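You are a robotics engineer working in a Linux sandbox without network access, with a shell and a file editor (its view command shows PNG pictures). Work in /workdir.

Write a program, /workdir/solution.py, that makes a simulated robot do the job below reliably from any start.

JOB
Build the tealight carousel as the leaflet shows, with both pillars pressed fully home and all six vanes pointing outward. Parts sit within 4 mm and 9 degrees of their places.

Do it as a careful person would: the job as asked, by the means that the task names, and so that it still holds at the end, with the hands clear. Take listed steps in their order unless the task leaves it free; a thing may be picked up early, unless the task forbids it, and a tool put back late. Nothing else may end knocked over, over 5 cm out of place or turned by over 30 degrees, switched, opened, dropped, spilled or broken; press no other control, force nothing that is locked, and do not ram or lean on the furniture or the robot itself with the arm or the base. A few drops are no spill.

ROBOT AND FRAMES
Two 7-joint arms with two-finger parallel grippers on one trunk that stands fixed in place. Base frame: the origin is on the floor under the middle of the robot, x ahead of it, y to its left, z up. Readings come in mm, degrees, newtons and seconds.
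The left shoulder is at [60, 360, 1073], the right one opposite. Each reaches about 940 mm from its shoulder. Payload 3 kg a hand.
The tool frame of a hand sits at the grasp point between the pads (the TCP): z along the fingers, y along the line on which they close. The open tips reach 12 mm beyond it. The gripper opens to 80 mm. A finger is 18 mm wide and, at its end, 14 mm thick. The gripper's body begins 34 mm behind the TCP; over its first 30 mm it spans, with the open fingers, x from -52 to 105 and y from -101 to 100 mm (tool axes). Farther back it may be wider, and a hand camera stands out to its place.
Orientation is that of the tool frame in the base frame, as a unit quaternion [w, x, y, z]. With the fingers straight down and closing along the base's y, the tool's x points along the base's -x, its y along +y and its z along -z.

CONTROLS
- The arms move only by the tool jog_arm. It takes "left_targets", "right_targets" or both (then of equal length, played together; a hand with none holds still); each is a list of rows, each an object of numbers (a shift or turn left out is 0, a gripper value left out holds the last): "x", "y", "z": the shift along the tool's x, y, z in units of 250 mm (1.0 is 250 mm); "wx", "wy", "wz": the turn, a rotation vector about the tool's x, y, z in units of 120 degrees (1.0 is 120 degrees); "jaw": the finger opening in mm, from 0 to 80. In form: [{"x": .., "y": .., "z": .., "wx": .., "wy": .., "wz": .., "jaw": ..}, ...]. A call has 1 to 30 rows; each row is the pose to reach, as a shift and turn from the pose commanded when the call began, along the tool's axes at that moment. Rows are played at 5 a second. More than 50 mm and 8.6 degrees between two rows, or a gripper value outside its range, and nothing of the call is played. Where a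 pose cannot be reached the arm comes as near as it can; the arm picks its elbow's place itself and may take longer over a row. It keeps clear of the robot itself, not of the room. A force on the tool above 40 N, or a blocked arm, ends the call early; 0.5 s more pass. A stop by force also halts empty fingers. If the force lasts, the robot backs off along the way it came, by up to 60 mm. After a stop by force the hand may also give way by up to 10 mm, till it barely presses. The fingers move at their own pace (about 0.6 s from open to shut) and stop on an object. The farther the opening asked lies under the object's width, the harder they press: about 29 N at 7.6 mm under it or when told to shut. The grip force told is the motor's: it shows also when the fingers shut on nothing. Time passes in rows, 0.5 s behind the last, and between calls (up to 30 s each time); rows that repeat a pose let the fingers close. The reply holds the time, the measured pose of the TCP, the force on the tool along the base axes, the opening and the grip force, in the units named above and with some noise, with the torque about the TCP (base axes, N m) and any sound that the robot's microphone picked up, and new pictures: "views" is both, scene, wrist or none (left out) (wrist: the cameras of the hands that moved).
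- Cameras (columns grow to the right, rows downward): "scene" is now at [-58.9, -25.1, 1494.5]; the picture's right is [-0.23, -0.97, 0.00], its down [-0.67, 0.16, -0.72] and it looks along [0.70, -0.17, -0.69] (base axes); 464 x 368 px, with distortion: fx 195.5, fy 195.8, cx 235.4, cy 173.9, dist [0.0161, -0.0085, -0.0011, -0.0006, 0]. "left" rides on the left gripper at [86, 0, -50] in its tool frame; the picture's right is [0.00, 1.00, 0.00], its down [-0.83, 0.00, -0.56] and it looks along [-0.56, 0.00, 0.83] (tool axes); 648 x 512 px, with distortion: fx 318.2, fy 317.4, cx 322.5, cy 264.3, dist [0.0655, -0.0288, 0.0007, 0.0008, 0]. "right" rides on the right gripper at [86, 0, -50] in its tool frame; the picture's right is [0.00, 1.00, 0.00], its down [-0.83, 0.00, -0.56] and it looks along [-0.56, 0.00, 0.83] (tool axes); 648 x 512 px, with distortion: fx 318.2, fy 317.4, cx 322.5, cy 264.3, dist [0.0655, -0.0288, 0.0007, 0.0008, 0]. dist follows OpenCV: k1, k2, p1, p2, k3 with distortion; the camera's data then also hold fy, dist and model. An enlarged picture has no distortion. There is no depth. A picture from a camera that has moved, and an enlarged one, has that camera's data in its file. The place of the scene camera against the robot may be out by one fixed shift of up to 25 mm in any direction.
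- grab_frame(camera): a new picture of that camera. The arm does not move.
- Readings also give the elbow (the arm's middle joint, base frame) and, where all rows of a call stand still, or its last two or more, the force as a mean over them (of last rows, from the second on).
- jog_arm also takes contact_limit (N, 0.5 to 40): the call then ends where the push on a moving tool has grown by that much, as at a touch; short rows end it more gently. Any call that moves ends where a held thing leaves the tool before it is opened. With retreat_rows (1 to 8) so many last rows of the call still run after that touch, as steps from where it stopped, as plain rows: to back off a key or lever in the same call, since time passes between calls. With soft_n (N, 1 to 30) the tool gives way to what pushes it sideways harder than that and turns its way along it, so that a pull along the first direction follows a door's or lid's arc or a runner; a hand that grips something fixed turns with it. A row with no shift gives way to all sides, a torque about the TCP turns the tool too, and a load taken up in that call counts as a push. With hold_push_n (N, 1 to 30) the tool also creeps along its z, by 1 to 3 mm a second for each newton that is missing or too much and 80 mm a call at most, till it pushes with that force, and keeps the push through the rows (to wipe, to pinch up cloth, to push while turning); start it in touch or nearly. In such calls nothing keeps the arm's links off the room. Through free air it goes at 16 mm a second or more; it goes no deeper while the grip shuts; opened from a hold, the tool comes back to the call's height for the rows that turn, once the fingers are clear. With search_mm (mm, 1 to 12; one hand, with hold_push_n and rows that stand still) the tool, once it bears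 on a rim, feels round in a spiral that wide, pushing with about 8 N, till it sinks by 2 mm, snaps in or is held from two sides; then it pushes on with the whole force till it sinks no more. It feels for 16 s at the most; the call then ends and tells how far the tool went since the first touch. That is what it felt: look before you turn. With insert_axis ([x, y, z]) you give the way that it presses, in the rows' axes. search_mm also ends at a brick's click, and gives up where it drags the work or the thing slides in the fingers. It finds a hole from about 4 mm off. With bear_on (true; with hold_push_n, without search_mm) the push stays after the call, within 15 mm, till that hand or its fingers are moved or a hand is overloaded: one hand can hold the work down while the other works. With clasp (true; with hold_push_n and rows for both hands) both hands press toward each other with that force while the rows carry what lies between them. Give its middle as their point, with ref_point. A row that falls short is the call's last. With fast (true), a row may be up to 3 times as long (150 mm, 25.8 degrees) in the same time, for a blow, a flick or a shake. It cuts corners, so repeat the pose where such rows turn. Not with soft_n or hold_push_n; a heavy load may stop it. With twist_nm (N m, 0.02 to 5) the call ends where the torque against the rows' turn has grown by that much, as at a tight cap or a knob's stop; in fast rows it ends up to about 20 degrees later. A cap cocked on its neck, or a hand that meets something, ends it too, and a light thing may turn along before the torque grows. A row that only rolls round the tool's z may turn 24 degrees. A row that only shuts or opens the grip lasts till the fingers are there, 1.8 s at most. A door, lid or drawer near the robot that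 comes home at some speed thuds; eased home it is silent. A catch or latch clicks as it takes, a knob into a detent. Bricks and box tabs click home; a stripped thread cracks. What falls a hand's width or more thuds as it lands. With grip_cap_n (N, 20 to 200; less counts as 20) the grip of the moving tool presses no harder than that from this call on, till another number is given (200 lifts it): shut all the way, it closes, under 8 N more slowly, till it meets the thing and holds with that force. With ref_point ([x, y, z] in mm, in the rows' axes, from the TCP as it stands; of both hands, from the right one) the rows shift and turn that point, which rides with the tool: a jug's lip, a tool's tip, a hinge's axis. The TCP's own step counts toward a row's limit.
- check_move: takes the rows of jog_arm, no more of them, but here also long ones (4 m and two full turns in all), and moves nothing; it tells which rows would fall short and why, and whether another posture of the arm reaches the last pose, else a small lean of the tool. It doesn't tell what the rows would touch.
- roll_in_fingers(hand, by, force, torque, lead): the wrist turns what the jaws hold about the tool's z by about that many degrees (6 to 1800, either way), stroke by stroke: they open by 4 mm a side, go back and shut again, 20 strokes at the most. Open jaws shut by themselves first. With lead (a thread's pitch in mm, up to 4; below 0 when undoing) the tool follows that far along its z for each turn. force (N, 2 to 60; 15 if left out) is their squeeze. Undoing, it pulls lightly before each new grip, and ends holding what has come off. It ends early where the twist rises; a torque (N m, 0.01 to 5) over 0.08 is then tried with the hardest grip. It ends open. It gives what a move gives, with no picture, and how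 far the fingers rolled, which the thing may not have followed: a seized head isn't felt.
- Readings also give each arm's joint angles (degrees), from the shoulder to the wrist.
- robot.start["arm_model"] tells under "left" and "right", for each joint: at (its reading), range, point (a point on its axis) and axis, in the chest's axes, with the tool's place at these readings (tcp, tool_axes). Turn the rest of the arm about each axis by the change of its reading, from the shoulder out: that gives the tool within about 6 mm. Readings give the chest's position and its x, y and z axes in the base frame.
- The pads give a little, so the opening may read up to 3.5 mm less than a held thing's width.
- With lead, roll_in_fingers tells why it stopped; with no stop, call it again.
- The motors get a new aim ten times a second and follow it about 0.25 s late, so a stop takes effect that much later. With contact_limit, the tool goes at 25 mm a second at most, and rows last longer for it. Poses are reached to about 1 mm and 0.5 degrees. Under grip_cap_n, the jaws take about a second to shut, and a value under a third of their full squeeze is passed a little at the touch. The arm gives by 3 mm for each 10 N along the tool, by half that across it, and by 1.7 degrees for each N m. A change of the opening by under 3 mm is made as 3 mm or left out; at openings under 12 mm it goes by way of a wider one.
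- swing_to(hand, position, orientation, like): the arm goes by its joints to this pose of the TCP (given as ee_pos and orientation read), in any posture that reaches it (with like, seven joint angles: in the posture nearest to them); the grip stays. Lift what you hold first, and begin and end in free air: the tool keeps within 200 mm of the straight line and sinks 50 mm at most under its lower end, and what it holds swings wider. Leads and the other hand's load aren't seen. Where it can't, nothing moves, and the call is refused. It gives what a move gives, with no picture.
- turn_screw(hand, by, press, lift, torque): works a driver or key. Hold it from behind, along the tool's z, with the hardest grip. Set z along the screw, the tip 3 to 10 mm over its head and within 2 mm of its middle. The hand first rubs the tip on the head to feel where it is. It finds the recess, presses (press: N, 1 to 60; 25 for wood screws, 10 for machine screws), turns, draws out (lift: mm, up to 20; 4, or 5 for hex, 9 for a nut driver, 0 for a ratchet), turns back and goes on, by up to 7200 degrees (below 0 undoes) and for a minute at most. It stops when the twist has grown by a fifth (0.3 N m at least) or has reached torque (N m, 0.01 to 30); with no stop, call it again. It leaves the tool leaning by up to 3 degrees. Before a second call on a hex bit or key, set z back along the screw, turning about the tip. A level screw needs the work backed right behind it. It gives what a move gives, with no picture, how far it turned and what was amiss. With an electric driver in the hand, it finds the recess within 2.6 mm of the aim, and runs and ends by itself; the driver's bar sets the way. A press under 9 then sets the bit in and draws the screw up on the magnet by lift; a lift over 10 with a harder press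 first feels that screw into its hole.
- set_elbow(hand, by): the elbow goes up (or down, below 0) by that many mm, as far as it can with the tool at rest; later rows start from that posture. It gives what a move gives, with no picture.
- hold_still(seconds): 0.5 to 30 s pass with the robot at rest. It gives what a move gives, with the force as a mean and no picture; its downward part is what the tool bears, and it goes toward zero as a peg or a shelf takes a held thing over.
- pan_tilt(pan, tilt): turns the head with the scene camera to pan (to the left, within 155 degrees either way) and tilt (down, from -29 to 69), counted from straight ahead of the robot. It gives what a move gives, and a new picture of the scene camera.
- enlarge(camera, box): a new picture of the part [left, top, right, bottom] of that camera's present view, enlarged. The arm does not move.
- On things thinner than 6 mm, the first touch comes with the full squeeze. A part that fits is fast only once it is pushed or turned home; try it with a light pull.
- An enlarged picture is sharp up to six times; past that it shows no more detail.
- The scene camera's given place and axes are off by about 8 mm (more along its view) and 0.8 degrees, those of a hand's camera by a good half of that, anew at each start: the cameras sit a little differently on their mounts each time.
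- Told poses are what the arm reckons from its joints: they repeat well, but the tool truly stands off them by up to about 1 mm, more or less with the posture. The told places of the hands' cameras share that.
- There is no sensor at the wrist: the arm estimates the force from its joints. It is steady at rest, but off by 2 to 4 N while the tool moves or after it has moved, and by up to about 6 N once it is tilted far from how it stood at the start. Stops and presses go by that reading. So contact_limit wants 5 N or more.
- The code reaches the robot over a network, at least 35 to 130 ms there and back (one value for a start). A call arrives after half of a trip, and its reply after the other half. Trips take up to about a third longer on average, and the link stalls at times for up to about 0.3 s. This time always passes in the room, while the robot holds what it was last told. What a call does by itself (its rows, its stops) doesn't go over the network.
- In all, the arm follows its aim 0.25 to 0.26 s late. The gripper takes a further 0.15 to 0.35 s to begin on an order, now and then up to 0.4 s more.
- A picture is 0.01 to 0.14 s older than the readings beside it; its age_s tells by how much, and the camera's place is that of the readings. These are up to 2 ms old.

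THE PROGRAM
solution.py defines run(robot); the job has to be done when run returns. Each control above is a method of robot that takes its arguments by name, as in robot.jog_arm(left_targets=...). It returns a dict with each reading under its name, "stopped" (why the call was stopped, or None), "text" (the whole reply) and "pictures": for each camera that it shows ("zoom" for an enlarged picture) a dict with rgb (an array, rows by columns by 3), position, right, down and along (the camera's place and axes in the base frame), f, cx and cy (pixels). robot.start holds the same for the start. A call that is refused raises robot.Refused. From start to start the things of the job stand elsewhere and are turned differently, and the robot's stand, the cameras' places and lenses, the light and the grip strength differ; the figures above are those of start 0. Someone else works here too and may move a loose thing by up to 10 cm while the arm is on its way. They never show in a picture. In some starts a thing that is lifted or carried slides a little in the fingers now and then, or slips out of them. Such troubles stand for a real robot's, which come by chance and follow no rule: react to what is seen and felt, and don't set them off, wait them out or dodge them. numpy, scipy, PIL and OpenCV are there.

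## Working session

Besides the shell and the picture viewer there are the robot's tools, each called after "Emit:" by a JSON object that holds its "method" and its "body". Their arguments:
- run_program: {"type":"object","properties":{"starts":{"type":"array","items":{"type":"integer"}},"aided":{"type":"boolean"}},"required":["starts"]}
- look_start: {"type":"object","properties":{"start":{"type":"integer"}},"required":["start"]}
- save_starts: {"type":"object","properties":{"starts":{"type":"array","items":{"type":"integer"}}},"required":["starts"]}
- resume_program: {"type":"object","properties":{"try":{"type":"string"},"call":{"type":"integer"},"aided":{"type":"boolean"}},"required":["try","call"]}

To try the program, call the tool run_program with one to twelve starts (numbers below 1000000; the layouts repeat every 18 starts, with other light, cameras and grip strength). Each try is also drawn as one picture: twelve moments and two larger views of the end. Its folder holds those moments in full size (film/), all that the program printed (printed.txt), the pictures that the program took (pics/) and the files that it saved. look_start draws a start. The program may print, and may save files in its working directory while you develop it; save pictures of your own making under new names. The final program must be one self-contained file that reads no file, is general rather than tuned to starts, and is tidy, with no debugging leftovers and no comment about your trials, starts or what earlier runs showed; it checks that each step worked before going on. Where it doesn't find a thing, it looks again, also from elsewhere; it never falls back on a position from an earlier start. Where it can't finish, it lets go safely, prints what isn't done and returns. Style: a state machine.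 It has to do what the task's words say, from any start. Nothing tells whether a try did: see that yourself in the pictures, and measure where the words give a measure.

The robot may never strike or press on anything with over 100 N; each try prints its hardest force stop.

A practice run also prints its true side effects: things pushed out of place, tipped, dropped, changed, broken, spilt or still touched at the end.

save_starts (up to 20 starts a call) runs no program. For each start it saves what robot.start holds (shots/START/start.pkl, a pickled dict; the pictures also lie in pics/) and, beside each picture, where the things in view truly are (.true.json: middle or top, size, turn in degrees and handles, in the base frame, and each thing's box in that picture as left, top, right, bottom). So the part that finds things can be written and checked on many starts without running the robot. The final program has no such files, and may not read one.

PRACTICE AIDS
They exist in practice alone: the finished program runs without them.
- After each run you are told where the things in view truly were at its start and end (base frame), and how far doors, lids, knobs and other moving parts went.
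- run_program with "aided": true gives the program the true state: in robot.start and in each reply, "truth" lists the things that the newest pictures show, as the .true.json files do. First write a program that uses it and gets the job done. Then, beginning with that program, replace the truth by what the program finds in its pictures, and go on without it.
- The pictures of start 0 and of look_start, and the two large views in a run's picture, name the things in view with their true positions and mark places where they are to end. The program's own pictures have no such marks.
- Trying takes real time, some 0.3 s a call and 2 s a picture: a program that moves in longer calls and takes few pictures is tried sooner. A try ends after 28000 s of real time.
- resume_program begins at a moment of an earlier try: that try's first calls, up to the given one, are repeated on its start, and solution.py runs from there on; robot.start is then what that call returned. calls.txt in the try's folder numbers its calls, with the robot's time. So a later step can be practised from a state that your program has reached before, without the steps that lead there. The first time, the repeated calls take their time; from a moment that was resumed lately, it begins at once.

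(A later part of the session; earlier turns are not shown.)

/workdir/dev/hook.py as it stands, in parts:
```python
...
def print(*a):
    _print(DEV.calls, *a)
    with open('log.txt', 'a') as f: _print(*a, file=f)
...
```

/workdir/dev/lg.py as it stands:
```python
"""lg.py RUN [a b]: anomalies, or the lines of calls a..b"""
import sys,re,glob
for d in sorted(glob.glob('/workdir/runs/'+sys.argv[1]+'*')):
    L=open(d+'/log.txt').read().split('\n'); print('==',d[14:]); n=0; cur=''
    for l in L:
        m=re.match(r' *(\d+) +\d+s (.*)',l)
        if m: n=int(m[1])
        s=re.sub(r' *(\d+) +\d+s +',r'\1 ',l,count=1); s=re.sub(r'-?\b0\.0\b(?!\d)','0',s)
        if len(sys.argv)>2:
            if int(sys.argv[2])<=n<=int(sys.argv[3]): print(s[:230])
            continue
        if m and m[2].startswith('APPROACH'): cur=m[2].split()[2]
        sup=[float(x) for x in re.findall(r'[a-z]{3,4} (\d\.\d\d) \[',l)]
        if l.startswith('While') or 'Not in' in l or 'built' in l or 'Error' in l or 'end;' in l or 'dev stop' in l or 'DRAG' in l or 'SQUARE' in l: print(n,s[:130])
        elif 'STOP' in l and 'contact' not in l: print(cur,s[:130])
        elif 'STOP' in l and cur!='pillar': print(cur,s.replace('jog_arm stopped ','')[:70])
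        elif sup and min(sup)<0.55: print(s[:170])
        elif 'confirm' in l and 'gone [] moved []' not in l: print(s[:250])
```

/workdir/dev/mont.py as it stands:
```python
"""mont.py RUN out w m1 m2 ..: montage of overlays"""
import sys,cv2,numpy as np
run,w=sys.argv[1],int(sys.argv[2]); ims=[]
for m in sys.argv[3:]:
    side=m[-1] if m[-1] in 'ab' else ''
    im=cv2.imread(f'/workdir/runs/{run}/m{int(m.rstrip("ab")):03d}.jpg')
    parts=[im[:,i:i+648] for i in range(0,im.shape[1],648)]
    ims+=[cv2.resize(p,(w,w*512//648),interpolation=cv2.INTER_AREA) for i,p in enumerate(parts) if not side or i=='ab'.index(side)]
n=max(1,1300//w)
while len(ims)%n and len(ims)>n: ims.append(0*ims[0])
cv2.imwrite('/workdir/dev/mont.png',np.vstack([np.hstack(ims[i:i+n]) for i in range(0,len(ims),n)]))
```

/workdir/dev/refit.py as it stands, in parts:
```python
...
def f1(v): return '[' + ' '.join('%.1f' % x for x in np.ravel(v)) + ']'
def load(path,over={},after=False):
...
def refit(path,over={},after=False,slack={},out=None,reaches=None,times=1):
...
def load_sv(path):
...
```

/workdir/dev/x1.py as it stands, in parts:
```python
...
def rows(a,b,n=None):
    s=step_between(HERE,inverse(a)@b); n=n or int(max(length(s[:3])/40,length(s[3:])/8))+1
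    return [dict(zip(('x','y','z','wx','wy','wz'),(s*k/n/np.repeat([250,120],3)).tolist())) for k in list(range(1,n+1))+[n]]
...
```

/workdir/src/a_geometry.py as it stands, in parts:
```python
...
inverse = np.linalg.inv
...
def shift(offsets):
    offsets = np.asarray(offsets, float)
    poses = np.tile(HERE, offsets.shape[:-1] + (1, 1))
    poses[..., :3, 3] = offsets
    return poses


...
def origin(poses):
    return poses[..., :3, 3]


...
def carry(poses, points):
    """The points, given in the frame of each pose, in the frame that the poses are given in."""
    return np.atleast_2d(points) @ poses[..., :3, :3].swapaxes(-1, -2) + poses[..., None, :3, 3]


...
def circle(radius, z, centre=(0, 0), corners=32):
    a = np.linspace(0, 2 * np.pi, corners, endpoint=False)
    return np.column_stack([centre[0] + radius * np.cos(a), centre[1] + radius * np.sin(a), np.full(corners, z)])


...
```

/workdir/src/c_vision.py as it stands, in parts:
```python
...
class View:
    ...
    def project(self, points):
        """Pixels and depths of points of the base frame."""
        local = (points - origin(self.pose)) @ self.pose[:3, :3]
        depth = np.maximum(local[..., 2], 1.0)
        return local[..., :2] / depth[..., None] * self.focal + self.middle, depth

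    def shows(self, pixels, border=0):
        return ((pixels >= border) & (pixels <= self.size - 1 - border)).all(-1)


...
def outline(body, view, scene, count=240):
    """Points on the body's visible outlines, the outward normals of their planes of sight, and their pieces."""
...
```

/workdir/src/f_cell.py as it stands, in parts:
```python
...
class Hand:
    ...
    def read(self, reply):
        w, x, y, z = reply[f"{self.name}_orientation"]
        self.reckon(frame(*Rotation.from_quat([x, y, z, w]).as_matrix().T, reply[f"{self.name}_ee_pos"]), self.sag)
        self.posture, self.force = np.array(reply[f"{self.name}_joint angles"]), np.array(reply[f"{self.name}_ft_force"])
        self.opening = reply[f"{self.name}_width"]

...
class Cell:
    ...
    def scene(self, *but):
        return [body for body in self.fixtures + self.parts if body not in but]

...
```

View /workdir/dev/mont.png

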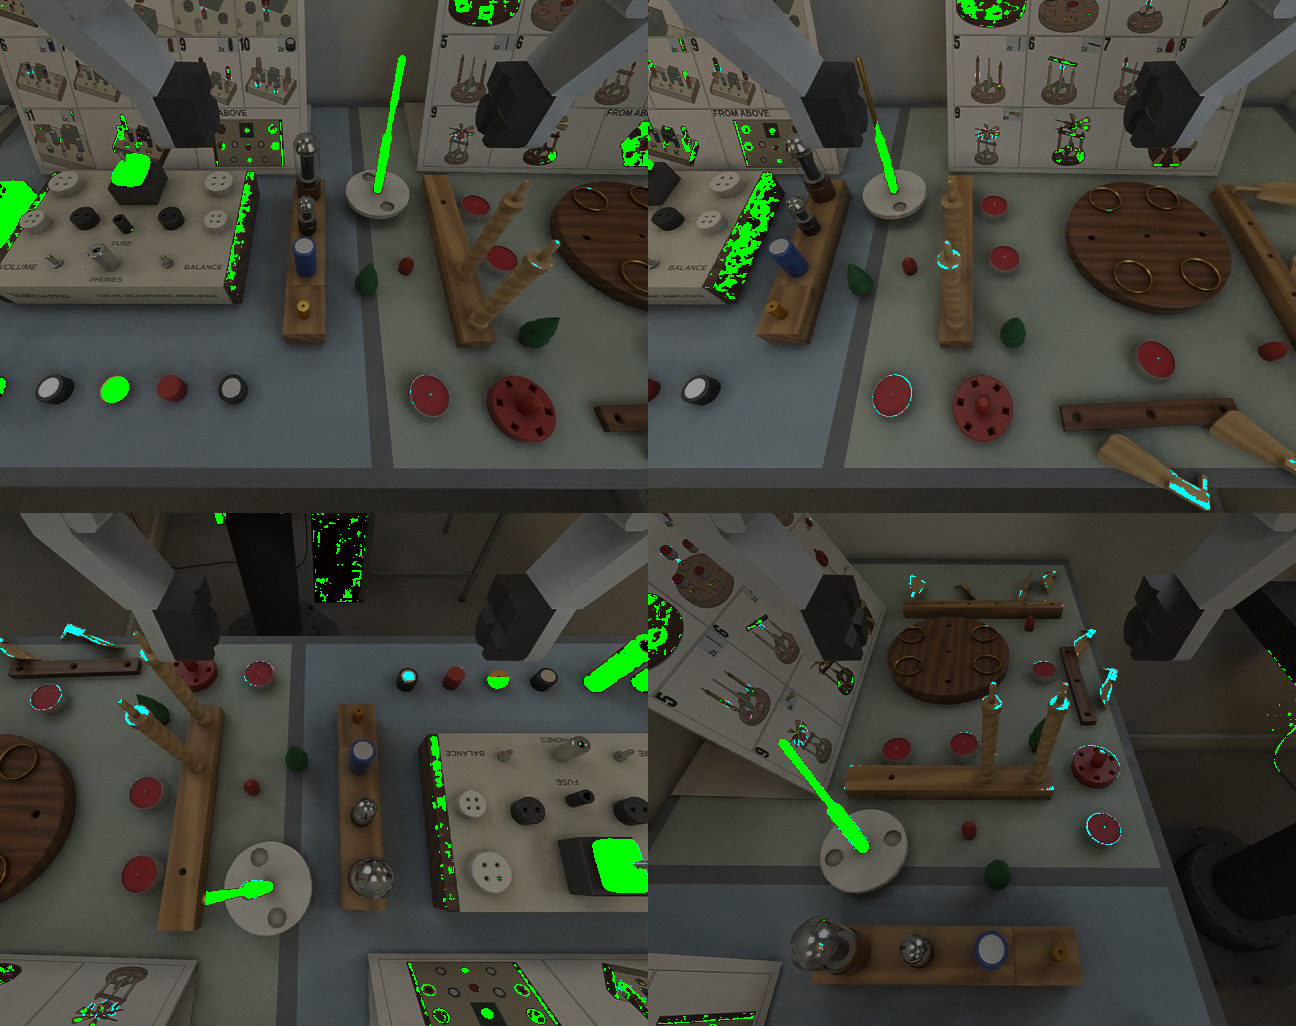

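```bash
cd /workdir && grep -E "APPROACH|DRAG|SQUARE|SPIN|HAND_OVER|PUT" runs/024_start4/log.txt | sed -n 10,30p | cut -c1-150; cat > dev/t45.py <<'E'
"""t45.py out-size x y z half sv... : crops around a point in the best views of surveys"""
exec(open('/workdir/dev/refit.py').read())
P=np.array(sys.argv[1:4],float); half=float(sys.argv[4]); rows=[]
for p in sys.argv[5:]:
    b,views=load_sv(p); c=b.cell; ims=[]
    views=sorted([v for v in views if v.shows(v.project(P[None])[0],25)[0]],key=lambda v:v.project(P[None])[1][0])[:3]
    for v in views:
        px,d=v.project(P[None]); r=half*v.focal/d[0]; k=215/r
        M=np.array([[k,0,215-k*px[0,0]],[0,k,215-k*px[0,1]]]); im=cv2.warpAffine(np.clip(v.rgb[...,::-1]*1.2,0,255).astype('u1'),M,(430,430),flags=cv2.INTER_CUBIC)
        for q in c.parts:
            pts=outline(q,v,c.scene(),100)[0]
            if len(pts):
                for x,y in v.project(carry(q.pose,pts))[0]@M[:,:2].T+M[:,2]: cv2.circle(im,(int(x*16),int(y*16)),8,(255,255,0),-1,cv2.LINE_AA,4)
        ims.append(im[::-1,::-1])
    rows.append(np.hstack(ims+[np.zeros((430,430,3),'u1')]*(3-len(ims))))
cv2.imwrite('dev/mont.png',np.vstack(rows))
E
python3 dev/t45.py 580 -220 745 90 runs/024_start4/sv{031,450,715}.pkl
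```

```text
267  410s APPROACH right tree cost 1.4 at [600.9 -90.9 779.8] tilt 20 w 21.0 skew [-0.0 -0.0 0.0] part tilt 0
276  427s APPROACH right tree cost 1.4 at [604.7 -85.5 780.4] tilt 21 w 21.0 skew [-0.0 -0.0 0.0] part tilt 1
306  471s APPROACH right pillar cost 0.3 at [750.2 -24.5 891.1] tilt 0 w 19.0 skew [0.0 0.0 0.0] part tilt 0
354  538s APPROACH right pillar cost 0.1 at [690.2 -24.5 891.3] tilt 0 w 19.0 skew [0.0 0.0 0.0] part tilt 0
404  606s APPROACH right beam cost 1.2 at [601.1 -293.3 754.5] tilt 3 w 21.6 skew [0.0 0.0 0.0] part tilt 3
450  679s APPROACH right beam cost 1.0 at [600.4 -294.8 754.9] tilt 10 w 21.6 skew [0.0 0.0 -0.0] part tilt 0
498  751s APPROACH right finial cost 0.7 at [667.7 -304.4 754.9] tilt 1 w 18.0 skew [0.0 0.0 0.0] part tilt 1
531  801s APPROACH right finial cost 0.5 at [564.5 43.1 756.0] tilt 1 w 18.0 skew [0.0 0.0 -0.0] part tilt 1
563  850s APPROACH right hub cost 0.2 at [633.1 65.8 771.4] tilt 1 w 16.0 skew [0.0 0.0 0.0] part tilt 1
596  910s APPROACH right vane cost 3.7 at [880.0 -430.3 777.9] tilt 13 w 6.5 skew [-8.6 0.0 0.0] part tilt 3
608  937s HAND_OVER right cost 8.9 opening 6.1
633  984s HAND_OVER left cost 4.9 opening 1.4
670 1040s APPROACH right vane cost 14.4 at [596.7 -558.3 756.3] tilt 5 w 12.8 skew [12.4 0.0 39.4] part tilt 83
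677 1052s SQUARE_UP 
715 1108s APPROACH right vane cost 2.8 at [828.9 -428.0 776.8] tilt 12 w 6.5 skew [2.5 0.0 -0.0] part tilt 3
747 1167s APPROACH right vane cost 1.0 at [828.7 -429.7 777.2] tilt 3 w 6.5 skew [0.0 0.0 0.0] part tilt 3
789 1226s APPROACH right vane cost 9.2 at [594.7 -556.4 755.0] tilt 1 w 12.8 skew [6.3 0.0 1.2] part tilt 83
800 1254s HAND_OVER right cost 9.1 opening 12.2
819 1287s HAND_OVER left cost 5.0 opening 1.4
854 1339s APPROACH right vane cost 9.2 at [764.2 -498.4 754.9] tilt 6 w 12.8 skew [-5.3 0.0 -3.4] part tilt 82
865 1356s HAND_OVER right cost 9.5 opening 12.1
```

View /workdir/dev/mont.png

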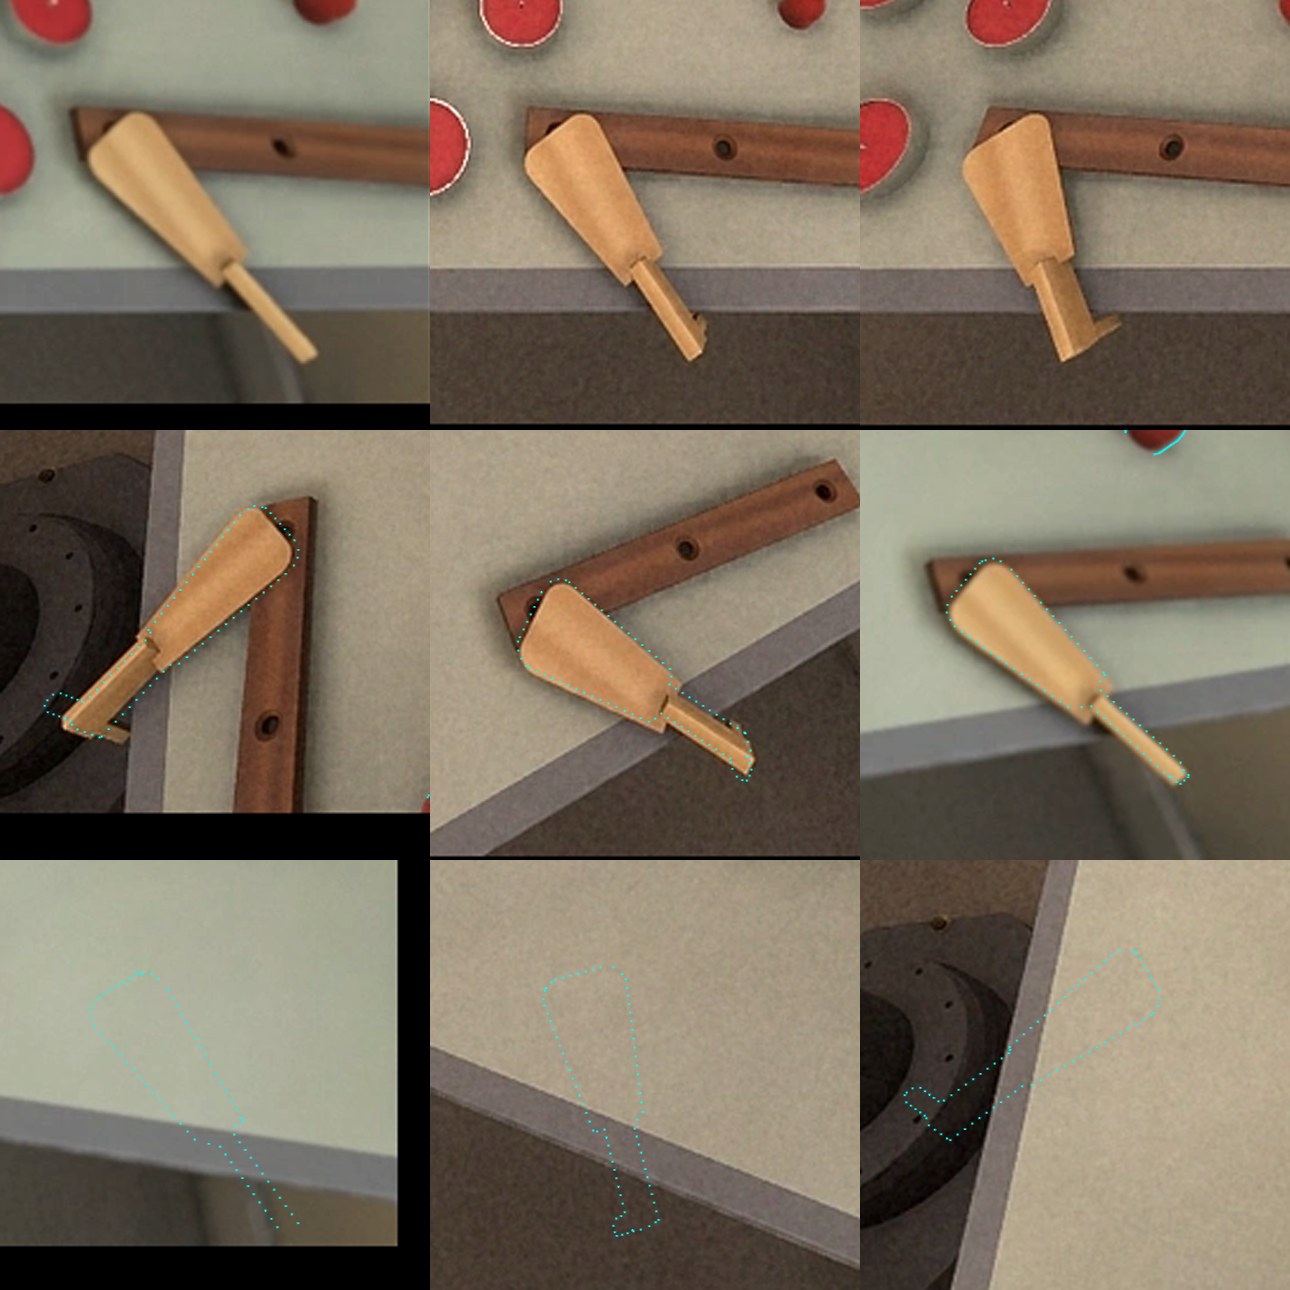

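```bash
cd /workdir && python3 dev/lg.py 024_start14 618 668 | grep -v LEG | cut -c1-180; python3 dev/lg.py 024_start16 745 770 | grep -v LEG | cut -c1-180;  python3 dev/lg.py 024_start17 860 885 | grep -v LEG | cut -c1-180
```

```text
== 024_start14
619 m084 hub 0.87 [-0.1 0.1 0.1 -2.2 0 0.2] | vane 0.92 [0.1 0.9 -0.1 -1.1 0.4 0.1] misfit [0.7 0.6 2.5] drift [0.6 -0.2 -0.1]
619 APPROACH right vane cost 11.0 at [691.8 -572.9 755.1] tilt 7 w 12.8 skew [-5.7 0 21.5] part tilt 82
626 m085 vane 0.96 [0.3 0.4 0.4 0 -0.3 0.5] drift 
627 slide right off [0.8 0.3 0.8 -0.1 -0.3 0.4] F [-1.8 -0.4 -0.8] [1.4 -1.3 1.7]
629 slide right off [0.3 0.1 -1.1 -0.1 -0.1 0] F [1.2 -1.6 0.4] [0.8 -1.9 -0.6]
631 m086 vane 0.81 [2.2 -0.2 -0.2 0 5.2 0.9] drift 
631 HAND_OVER right cost 9.5 opening 12.2
642 sag left tool [-1.2 1.2 -2.2 0 0.1 -0.1] there [-1.4 1.2 -2.2]
644 m087 vane 0.95 [0.3 -0.1 0.2 0.1 -0.1 -0.2] drift [-0.7 1.2 -1.7]
650 m088 vane 0.95 [-0.3 0 0 0.1 0.1 0.2] drift 
652 HAND_OVER left cost 5.2 opening 1.6
659 sag right tool [0.3 -1.3 1.0 -0.2 -0.1 -0.2] there [0.5 -1.4 0.8]
661 m089 vane 0.95 [0.1 -0.2 -0.1 0 0 0] drift [0.1 0 0.2]
662 slide right off [-0.2 0.6 0.7 -0.1 0.1 0.2] F [1.1 -3.2 -1.9] [0.8 -1.3 -1.4]
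While in state 'hand_over': the right fingers stand at 11.9 mm, not on the vane.
663 RECOVER 
664 slide left off [0.8 2.2 -4.3 0.7 -0.2 0.1] F [2.8 -1.6 -4.9] [4.2 1.2 -12.1]
665 slide left off [-1.2 2.2 -2.1 0.1 -0.1 -0.5] F [4.2 1.2 -12.1] [2.7 3.9 -13.1]
666 slide left off [-1.0 -1.2 -0.7 0.2 0.3 -0.2] F [2.7 3.9 -13.1] [0.4 4.2 -16.2]
667 STOP jog_arm stopped in row 6 (left hand): the held thing left the tool
While in state 'recover': the left hand has lost its load.
667 RECOVER 
667 SURVEY 
== 024_start16
746 m096 vane 0.98 [0 0 0 -0.1 -0.2 -0.1] drift [0.1 0.2 -0.2]
752 m097 vane 0.96 [0.2 -0.4 -0.2 -0.2 0 -0.2] drift 
754 HAND_OVER left cost 5.4 opening 1.6
759 sag right tool [0.2 -0.7 0.9 0.1 -0.2 -0.1] there [0.5 -0.6 1.0]
761 m098 vane 0.90 [0.2 -0.5 -0.1 -0.1 0.1 0] drift [0.1 0 0.5]
While in state 'hand_over': the right fingers stand at 11.9 mm, not on the vane.
763 RECOVER 
764 slide left off [0.6 2.5 -7.7 0.8 -0.6 0.2] F [-0.7 -4.6 0.1] [4.4 -4.2 -11.4]
765 slide left off [0.3 0.9 0.6 0.1 -0.4 -0.5] F [4.4 -4.2 -11.4] [3.8 -0.8 -9.3]
766 STOP jog_arm stopped in row 6 (right hand): the held thing left the tool
766 slide left off [-1.5 -1.4 10.8 0.4 -0.2 -0.4] F [3.8 -0.8 -9.3] [-4.2 -0.4 -2.8]
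767 slide left off [-0.7 -0.5 -3.5 0.4 0.1 0] F [-4.2 -0.4 -2.8] [-4.9 -2.7 -8.1]
769 slide right off [-5.7 4.4 -12.5 0.6 0 0] F [2.1 -1.1 3.5] [-0.5 5.7 -10.8]
770 slide right off [-0.6 -0.6 -1.0 0 0.1 -0.1] F [-0.5 5.7 -10.8] [-3.0 4.7 -13.1]
== 024_start17
860 m114 vane 0.88 [0.3 0.3 0 0.2 -0.6 0.7] drift [0.7 -0.9 1.1]
866 m115 vane 0.88 [0 0 -0.2 -0.1 0.5 0.2] drift 
868 HAND_OVER left cost 5.3 opening 1.6
873 sag right tool [0.2 1.1 -2.5 0.1 0.2 -0.3] there [0.3 1.2 -2.3]
875 m116 vane 0.86 [0.2 -0.2 0 0.1 0 -0.1] drift [0.6 0.3 0.1]
While in state 'hand_over': the right fingers stand at 11.6 mm, not on the vane.
877 RECOVER 
878 STOP jog_arm stopped in row 6 (left hand): contact
878 slide left off [-1.6 -0.7 -7.2 1.3 1.0 0.1] F [2.0 0.6 0.1] [-0.3 -1.5 -4.4]
879 STOP jog_arm stopped in row 6 (left hand): contact
879 slide left off [0 -0.2 -8.3 1.1 0.9 0.4] F [-0.3 -1.5 -4.4] [-0.8 -0.3 -3.7]
880 STOP jog_arm stopped in row 5 (left hand): contact
880 slide left off [-0.2 -0.1 -12.0 0.5 0.3 0.3] F [-0.8 -0.3 -3.7] [-0.6 -0.4 -5.4]
881 STOP jog_arm stopped in row 6 (left hand): contact
881 slide left off [-0.4 0.1 -8.7 0.8 0.5 -0.3] F [-0.6 -0.4 -5.4] [-1.7 -1.7 -5.8]
885 m117 vane 0.88 [0.8 0.1 1.2 -0.1 -3.1 0.2] drift 
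885 SURVEY 
```

```bash
cd /workdir && cat > dev/t46.py <<'E'
exec(open('/workdir/dev/refit.py').read())
for run,n in (('024_start14',89),('024_start16',98),('024_start17',116),('024_start14',87)):
    d=pickle.load(open(f'runs/{run}/m{n:03d}.pkl','rb')); name,before,grip,sl,after=d['loose'][0]
    for h,tool,op in d['hands']:
        g=inverse(after)@tool; print(run,n,h,'at',f1(origin(g)),'ahead 55:',f1(origin(g@shift(55*Z))),'y',np.round(g[:3,1],2).tolist(),'z',np.round(g[:3,2],2).tolist(),op)
E
python3 dev/t46.py; grep -h "HAND_OVER\|INSERT" runs/024_start*/log.txt | awk '{print $3,$4,$8}' | sort | uniq -c | sort -k2,3 -k4n | awk '$4<14 && $4>0' | tr '\n' ';'; python3 dev/mont.py 024_start14 648 89; cp dev/mont.png dev/m1.png;  python3 dev/mont.py 024_start17 648 116 117; python3 -c "
import cv2,numpy as np
a,b=cv2.imread('dev/m1.png'),cv2.imread('dev/mont.png'); cv2.imwrite('dev/mont.png',np.vstack([a,b]))"
```

```text
024_start14 89 left at [74.9 2.2 7.3] ahead 55: [36.1 -32.1 -11.3] y [0.0, 0.47, -0.88] z [-0.71, -0.62, -0.34] 1.6
024_start14 89 right at [-13.6 1.4 60.8] ahead 55: [14.2 1.1 13.4] y [0.01, 1.0, -0.0] z [0.51, -0.01, -0.86] 18.2
024_start16 98 left at [74.7 1.9 6.9] ahead 55: [35.9 -32.6 -11.2] y [-0.0, 0.46, -0.89] z [-0.71, -0.63, -0.33] 1.6
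024_start16 98 right at [-11.9 0.4 60.8] ahead 55: [15.4 0.4 13.1] y [0.0, 1.0, 0.0] z [0.5, 0.0, -0.87] 18.2
024_start17 116 left at [73.2 -3.2 4.4] ahead 55: [45.4 38.8 26.4] y [0.0, 0.47, -0.89] z [-0.51, 0.76, 0.4] 1.6
024_start17 116 right at [1.9 -1.4 64.4] ahead 55: [16.2 -1.3 11.3] y [-0.02, -1.0, -0.01] z [0.26, 0.0, -0.97] 18.0
024_start14 87 left at [111.8 37.9 24.1] ahead 55: [72.8 3.6 6.0] y [-0.0, 0.47, -0.88] z [-0.71, -0.62, -0.33] 13.7
024_start14 87 right at [17.6 -10.0 6.0] ahead 55: [0.5 42.3 5.9] y [0.01, 0.0, -1.0] z [-0.31, 0.95, -0.0] 12.2
      7 HAND_OVER left 1.4;     18 HAND_OVER left 1.6;      5 HAND_OVER left 1.7;      1 HAND_OVER right 6.1;      1 HAND_OVER right 6.2;      3 HAND_OVER right 6.4;      1 HAND_OVER right 11.8;      2 HAND_OVER right 12.0;      1 HAND_OVER right 12.1;     10 HAND_OVER right 12.2;      2 HAND_OVER right 12.3;      3 HAND_OVER right 12.4;      1 INSERT right 4.8;      1 INSERT right 5.0;      1 INSERT right 5.2;      2 INSERT right 5.4;      2 INSERT right 5.5;      4 INSERT right 5.6;      5 INSERT right 6.0;     22 INSERT right 6.1;      5 INSERT right 6.2;     10 INSERT right 6.3;      8 INSERT right 6.4;      2 INSERT right 6.5;      1 INSERT right 13.6;
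```

View /workdir/dev/mont.png

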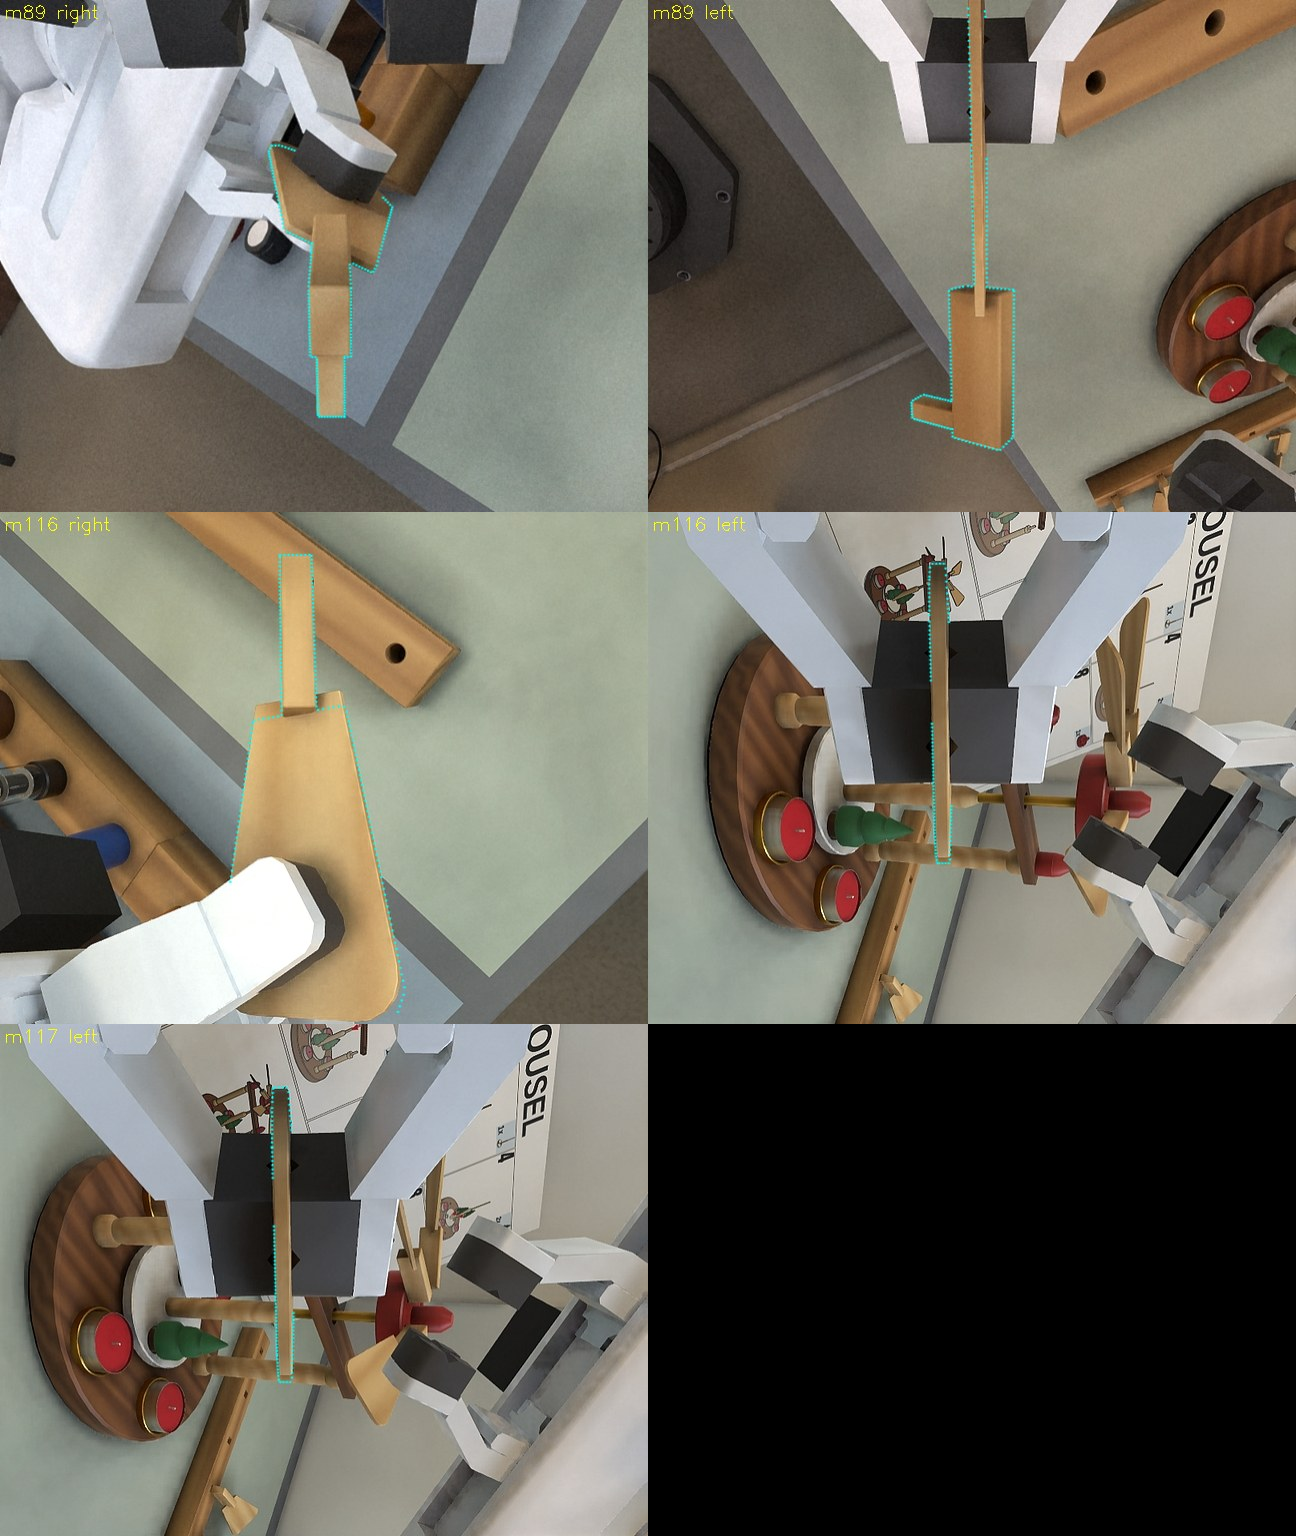

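```bash
cd /workdir && python3 dev/lg.py 024_start14 290 303 | grep -v LEG | cut -c1-200; python3 dev/lg.py 024_start17 345 372 | cut -c1-220; python3 dev/lg.py 024_start17 585 600 | grep -v LEG | cut -c1-180; python3 dev/lg.py 024_start5 | cut -c1-150 | tail -6; python3 dev/lg.py 024_start16 1085 1095 | cut -c1-200; grep -E "hub|SPIN" runs/024_start16/log.txt | tail -8 | cut -c1-200
```

```text
== 024_start14
290 sag left tool [0.7 2.0 0.8 -0.4 -0.1 0] there [0.8 0.3 2.1]
292 m039 turn 0.95 [-0.1 0.3 0.2 0 -0.2 0.1] | tree 0.76 [-0.8 0.1 0.4 -0.1 0.8 0] misfit [1.8 33.5 0.7] drift [0.2 -0.4 0]
296 m040 turn 0.91 [-0.1 0.1 0 0 -0.1 0.7] | tree 0.77 [-0.8 0 0.4 0 0.8 0] misfit [0.3 10.4 0.3] drift [0.1 -0.2 0.2]
297 slide right off [0.7 -0.4 1.4 0.2 -0.4 -0.1] F [-0.7 -0.8 -0.9] [-1.8 -0.8 3.6]
299 slide right off [-0.1 1.1 -0.9 0 0 0] F [0.2 -0.6 0.9] [1.8 -1.5 -2.2]
302 m041 turn 0.88 [0 0 0.1 0 0 -3.3] | tree 0.86 [-0.8 0.7 0 -0.2 -0.8 0.3] misfit [59.4 0.5 0.5] drift [-0.1 -0.2 -0.1]
While in state 'release': the tree doesn't sit right.
302 RECOVER 
== 024_start17
349 m048 pill 0.53 [0 0 0 0.2 0.1 0] drift 
349 INSERT right cost 0 opening 4.8
353 sag right tool [-1.8 1.3 2.4 -0.3 -0.1 -0.9] there [-1.4 0.5 2.5]
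357 sag left tool [-0.1 2.2 0.2 -0.4 -0.2 -0.6] there [-0.6 0.3 1.2]
359 m049 base 0.82 [0 0.3 0.1 0 0 -0.3] | pill 0.53 [-0.2 0 0.2 0 -0.2 0] misfit [8.6 40.0 3.9] drift [-0.1 0 -0.1]
360 slide right off [0.5 0.9 8.8 0.6 -0.3 -0.5] F [1.6 0.8 0.2] [-0.2 -0.3 14.3]
While in state 'insert': the right hand was held up: None.
360 RECOVER 
362 m050 pill 0.69 [-0.7 0.1 0.5 -0.4 -0.9 0] misfit [5.6 30.0 1.7] drift 
362 SURVEY 
366 LEG right 1 apart 8 [12.3 46.7 -12.5 70.4 7.4 66.2 -44.3] [12.6 42.7 -13.0 71.3 6.9 69.3 -44.3] off [0 0.3 0.2 0.6 -0.3 -0.7 0.1] [-1.3 -0.3 -8.5 -0.3 0.2 0]
While in state 'survey': the right arm was held up: None.
366 RECOVER 
368 m051 pill 0.73 [-0.4 -0.1 0.6 0.8 -0.4 0.1] misfit [1.5 58.3 1.7] drift 
368 SURVEY 
== 024_start17
590 m080 vane 0.95 [-0.4 0.1 0.1 0.2 -0.3 0.2] drift 
591 slide right off [0.3 1.0 0.2 -0.1 0 0] F [-0.7 1.1 0.7] [-0.9 0.8 1.3]
595 m081 vane 0.48 [0 0 -0.1 -0.1 -1.7 -0.5] drift 
While in state 'grasp': the vane didn't lie in the fingers as it should.
598 RECOVER 
598 SURVEY 
904 m127 vane 0.27 [-0.2 -0.2 0 -0.1 0.2 -1.3] drift 
904 While in state 'approach': the vane is not where it was.
932 confirm: gone [] moved [('finial', '[0.9 -1.9 -1.2 1.9 -1.1 2.1]'), ('finial', '[1.5 -1.5 -1.1 -0.3 0 6.6]')]
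932 search vane colour 0.74 edges 0.77 doubt 0.00 [678.5 -200.7 743.8] tilt 83
1012 The carousel is built.
1014 end; real 1472 s, cpu 238 s, mishaps 1
== 024_start16
1089 LEG right 9 apart 32 [-0.5 31.0 9.7 78.3 -5.3 71.2 1.2] [11.4 28.6 2.2 81.6 -1.1 69.8 -60.2] off [-14.0 1.5 18.3 -0.2 -10.0 0.7 5.7] [0.2 0.3 -0.5 -0.3 0 -0.2]
1092 confirm: gone [] moved []
1092 parts 20 seated 20 top 738.9 [794.9 -25.0 738.9]
1092 SPIN 
While in state 'spin': there is no way to turn the hub.
1092 RECOVER 
1092 SURVEY 
While in state 'spin': there is no way to turn the hub.
1127 1782s SPIN 
While in state 'spin': there is no way to turn the hub.
1159 1832s SPIN 
While in state 'spin': there is no way to turn the hub.
1192 1888s SPIN 
While in state 'spin': there is no way to turn the hub.
1226 1953s    hub [807.5 -274.0 957.1] tilt 0.5 yaw -86.2
```

```bash
cd /workdir && python3 dev/lg.py 024_start17 338 350 | grep -v LEG | cut -c1-200;  python3 dev/lg.py 024_start17 368 440 | grep -v LEG | cut -c1-200; python3 dev/mont.py 024_start17 432 47 48 49 80 81
```

```text
== 024_start17
344 m047 pill 0.87 [0.2 0.7 0.1 0.1 0 0.1] drift 
349 m048 pill 0.53 [0 0 0 0.2 0.1 0] drift 
349 INSERT right cost 0 opening 4.8
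== 024_start17
368 m051 pill 0.73 [-0.4 -0.1 0.6 0.8 -0.4 0.1] misfit [1.5 58.3 1.7] drift 
368 SURVEY 
400 confirm: gone [] moved [('tealight', '[0.5 -1.5 -2.1 1.5 1.7 -8.8]'), ('tealight', '[-0.7 -2.1 -1.4 1.5 0.9 12.1]')]
400 parts 20 seated 9 top 740.0 [795.0 -25.4 740.0]
400 INSERT right cost 0.1 opening 5.2
404 sag right tool [-0.2 -0.1 1.1 -0.1 0 0] there [0 -0.4 1.1]
408 sag left tool [-0.1 0.3 -1.0 -0.2 -0.3 0] there [0.7 -0.1 0]
410 m052 base 0.85 [0.2 -0.1 0.2 0 0 -0.2] | pill 0.96 [-0.6 0 1.7 0 0 0] misfit [3.4 32.5 2.1] drift [-0.2 0.1 0.6]
414 m053 base 0.84 [0 -0.1 0.1 0 0 0] | pill 0.96 [-0.2 0 0.2 0 0 0] misfit [0.4 22.0 0.3] drift [0 0 0.5]
415 slide right off [1.1 0.2 5.3 0 0 -0.3] F [1.4 0.1 2.8] [0.5 -0.6 9.8]
417 slide right off [-0.6 -0.5 -5.9 0 0 0] F [0.7 -0.3 0.9] [-0.3 0.4 1.6]
420 m054 base 0.80 [0 0 0.1 0 0 0] | pill 0.97 [-1.0 -0.1 0.2 -0.2 0.4 0.1] misfit [0.3 4.6 0.4] drift [-0.1 0.2 0.7]
420 PRESS 
424 sag right tool [-0.3 0.2 1.3 0 0 -0.2] there [-0.3 0 1.3]
425 slide right off [-0.5 0.7 0.6 -0.3 -0.2 -0.3] F [0.3 1.0 0.1] [0.4 0.3 2.4]
426 SOUND jog_arm heard: snap
427 slide right off [-2.9 0 -19.8 -0.1 0.9 -0.1] F [1.0 1.6 32.8] [-0.2 -0.6 -0.2]
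429 sag left tool [-0.8 0.4 -0.7 -0.3 -0.7 -0.1] there [0.5 -0.6 1.1]
431 m055 base 0.78 [0 0.4 0.1 0 0 -0.1] | pill 0.96 [-0.1 0.5 0.1 0.2 0.3 -0.2] misfit [0.2 0.2 0.3] drift [-0.1 0.3 0.3]
431 APPROACH right beam cost 0.6 at [587.4 -171.6 755.1] tilt 1 w 21.6 skew [0 0 0] part tilt 1
438 m056 beam 0.96 [-0.4 0.6 -0.1 0 0 -0.1] drift 
```

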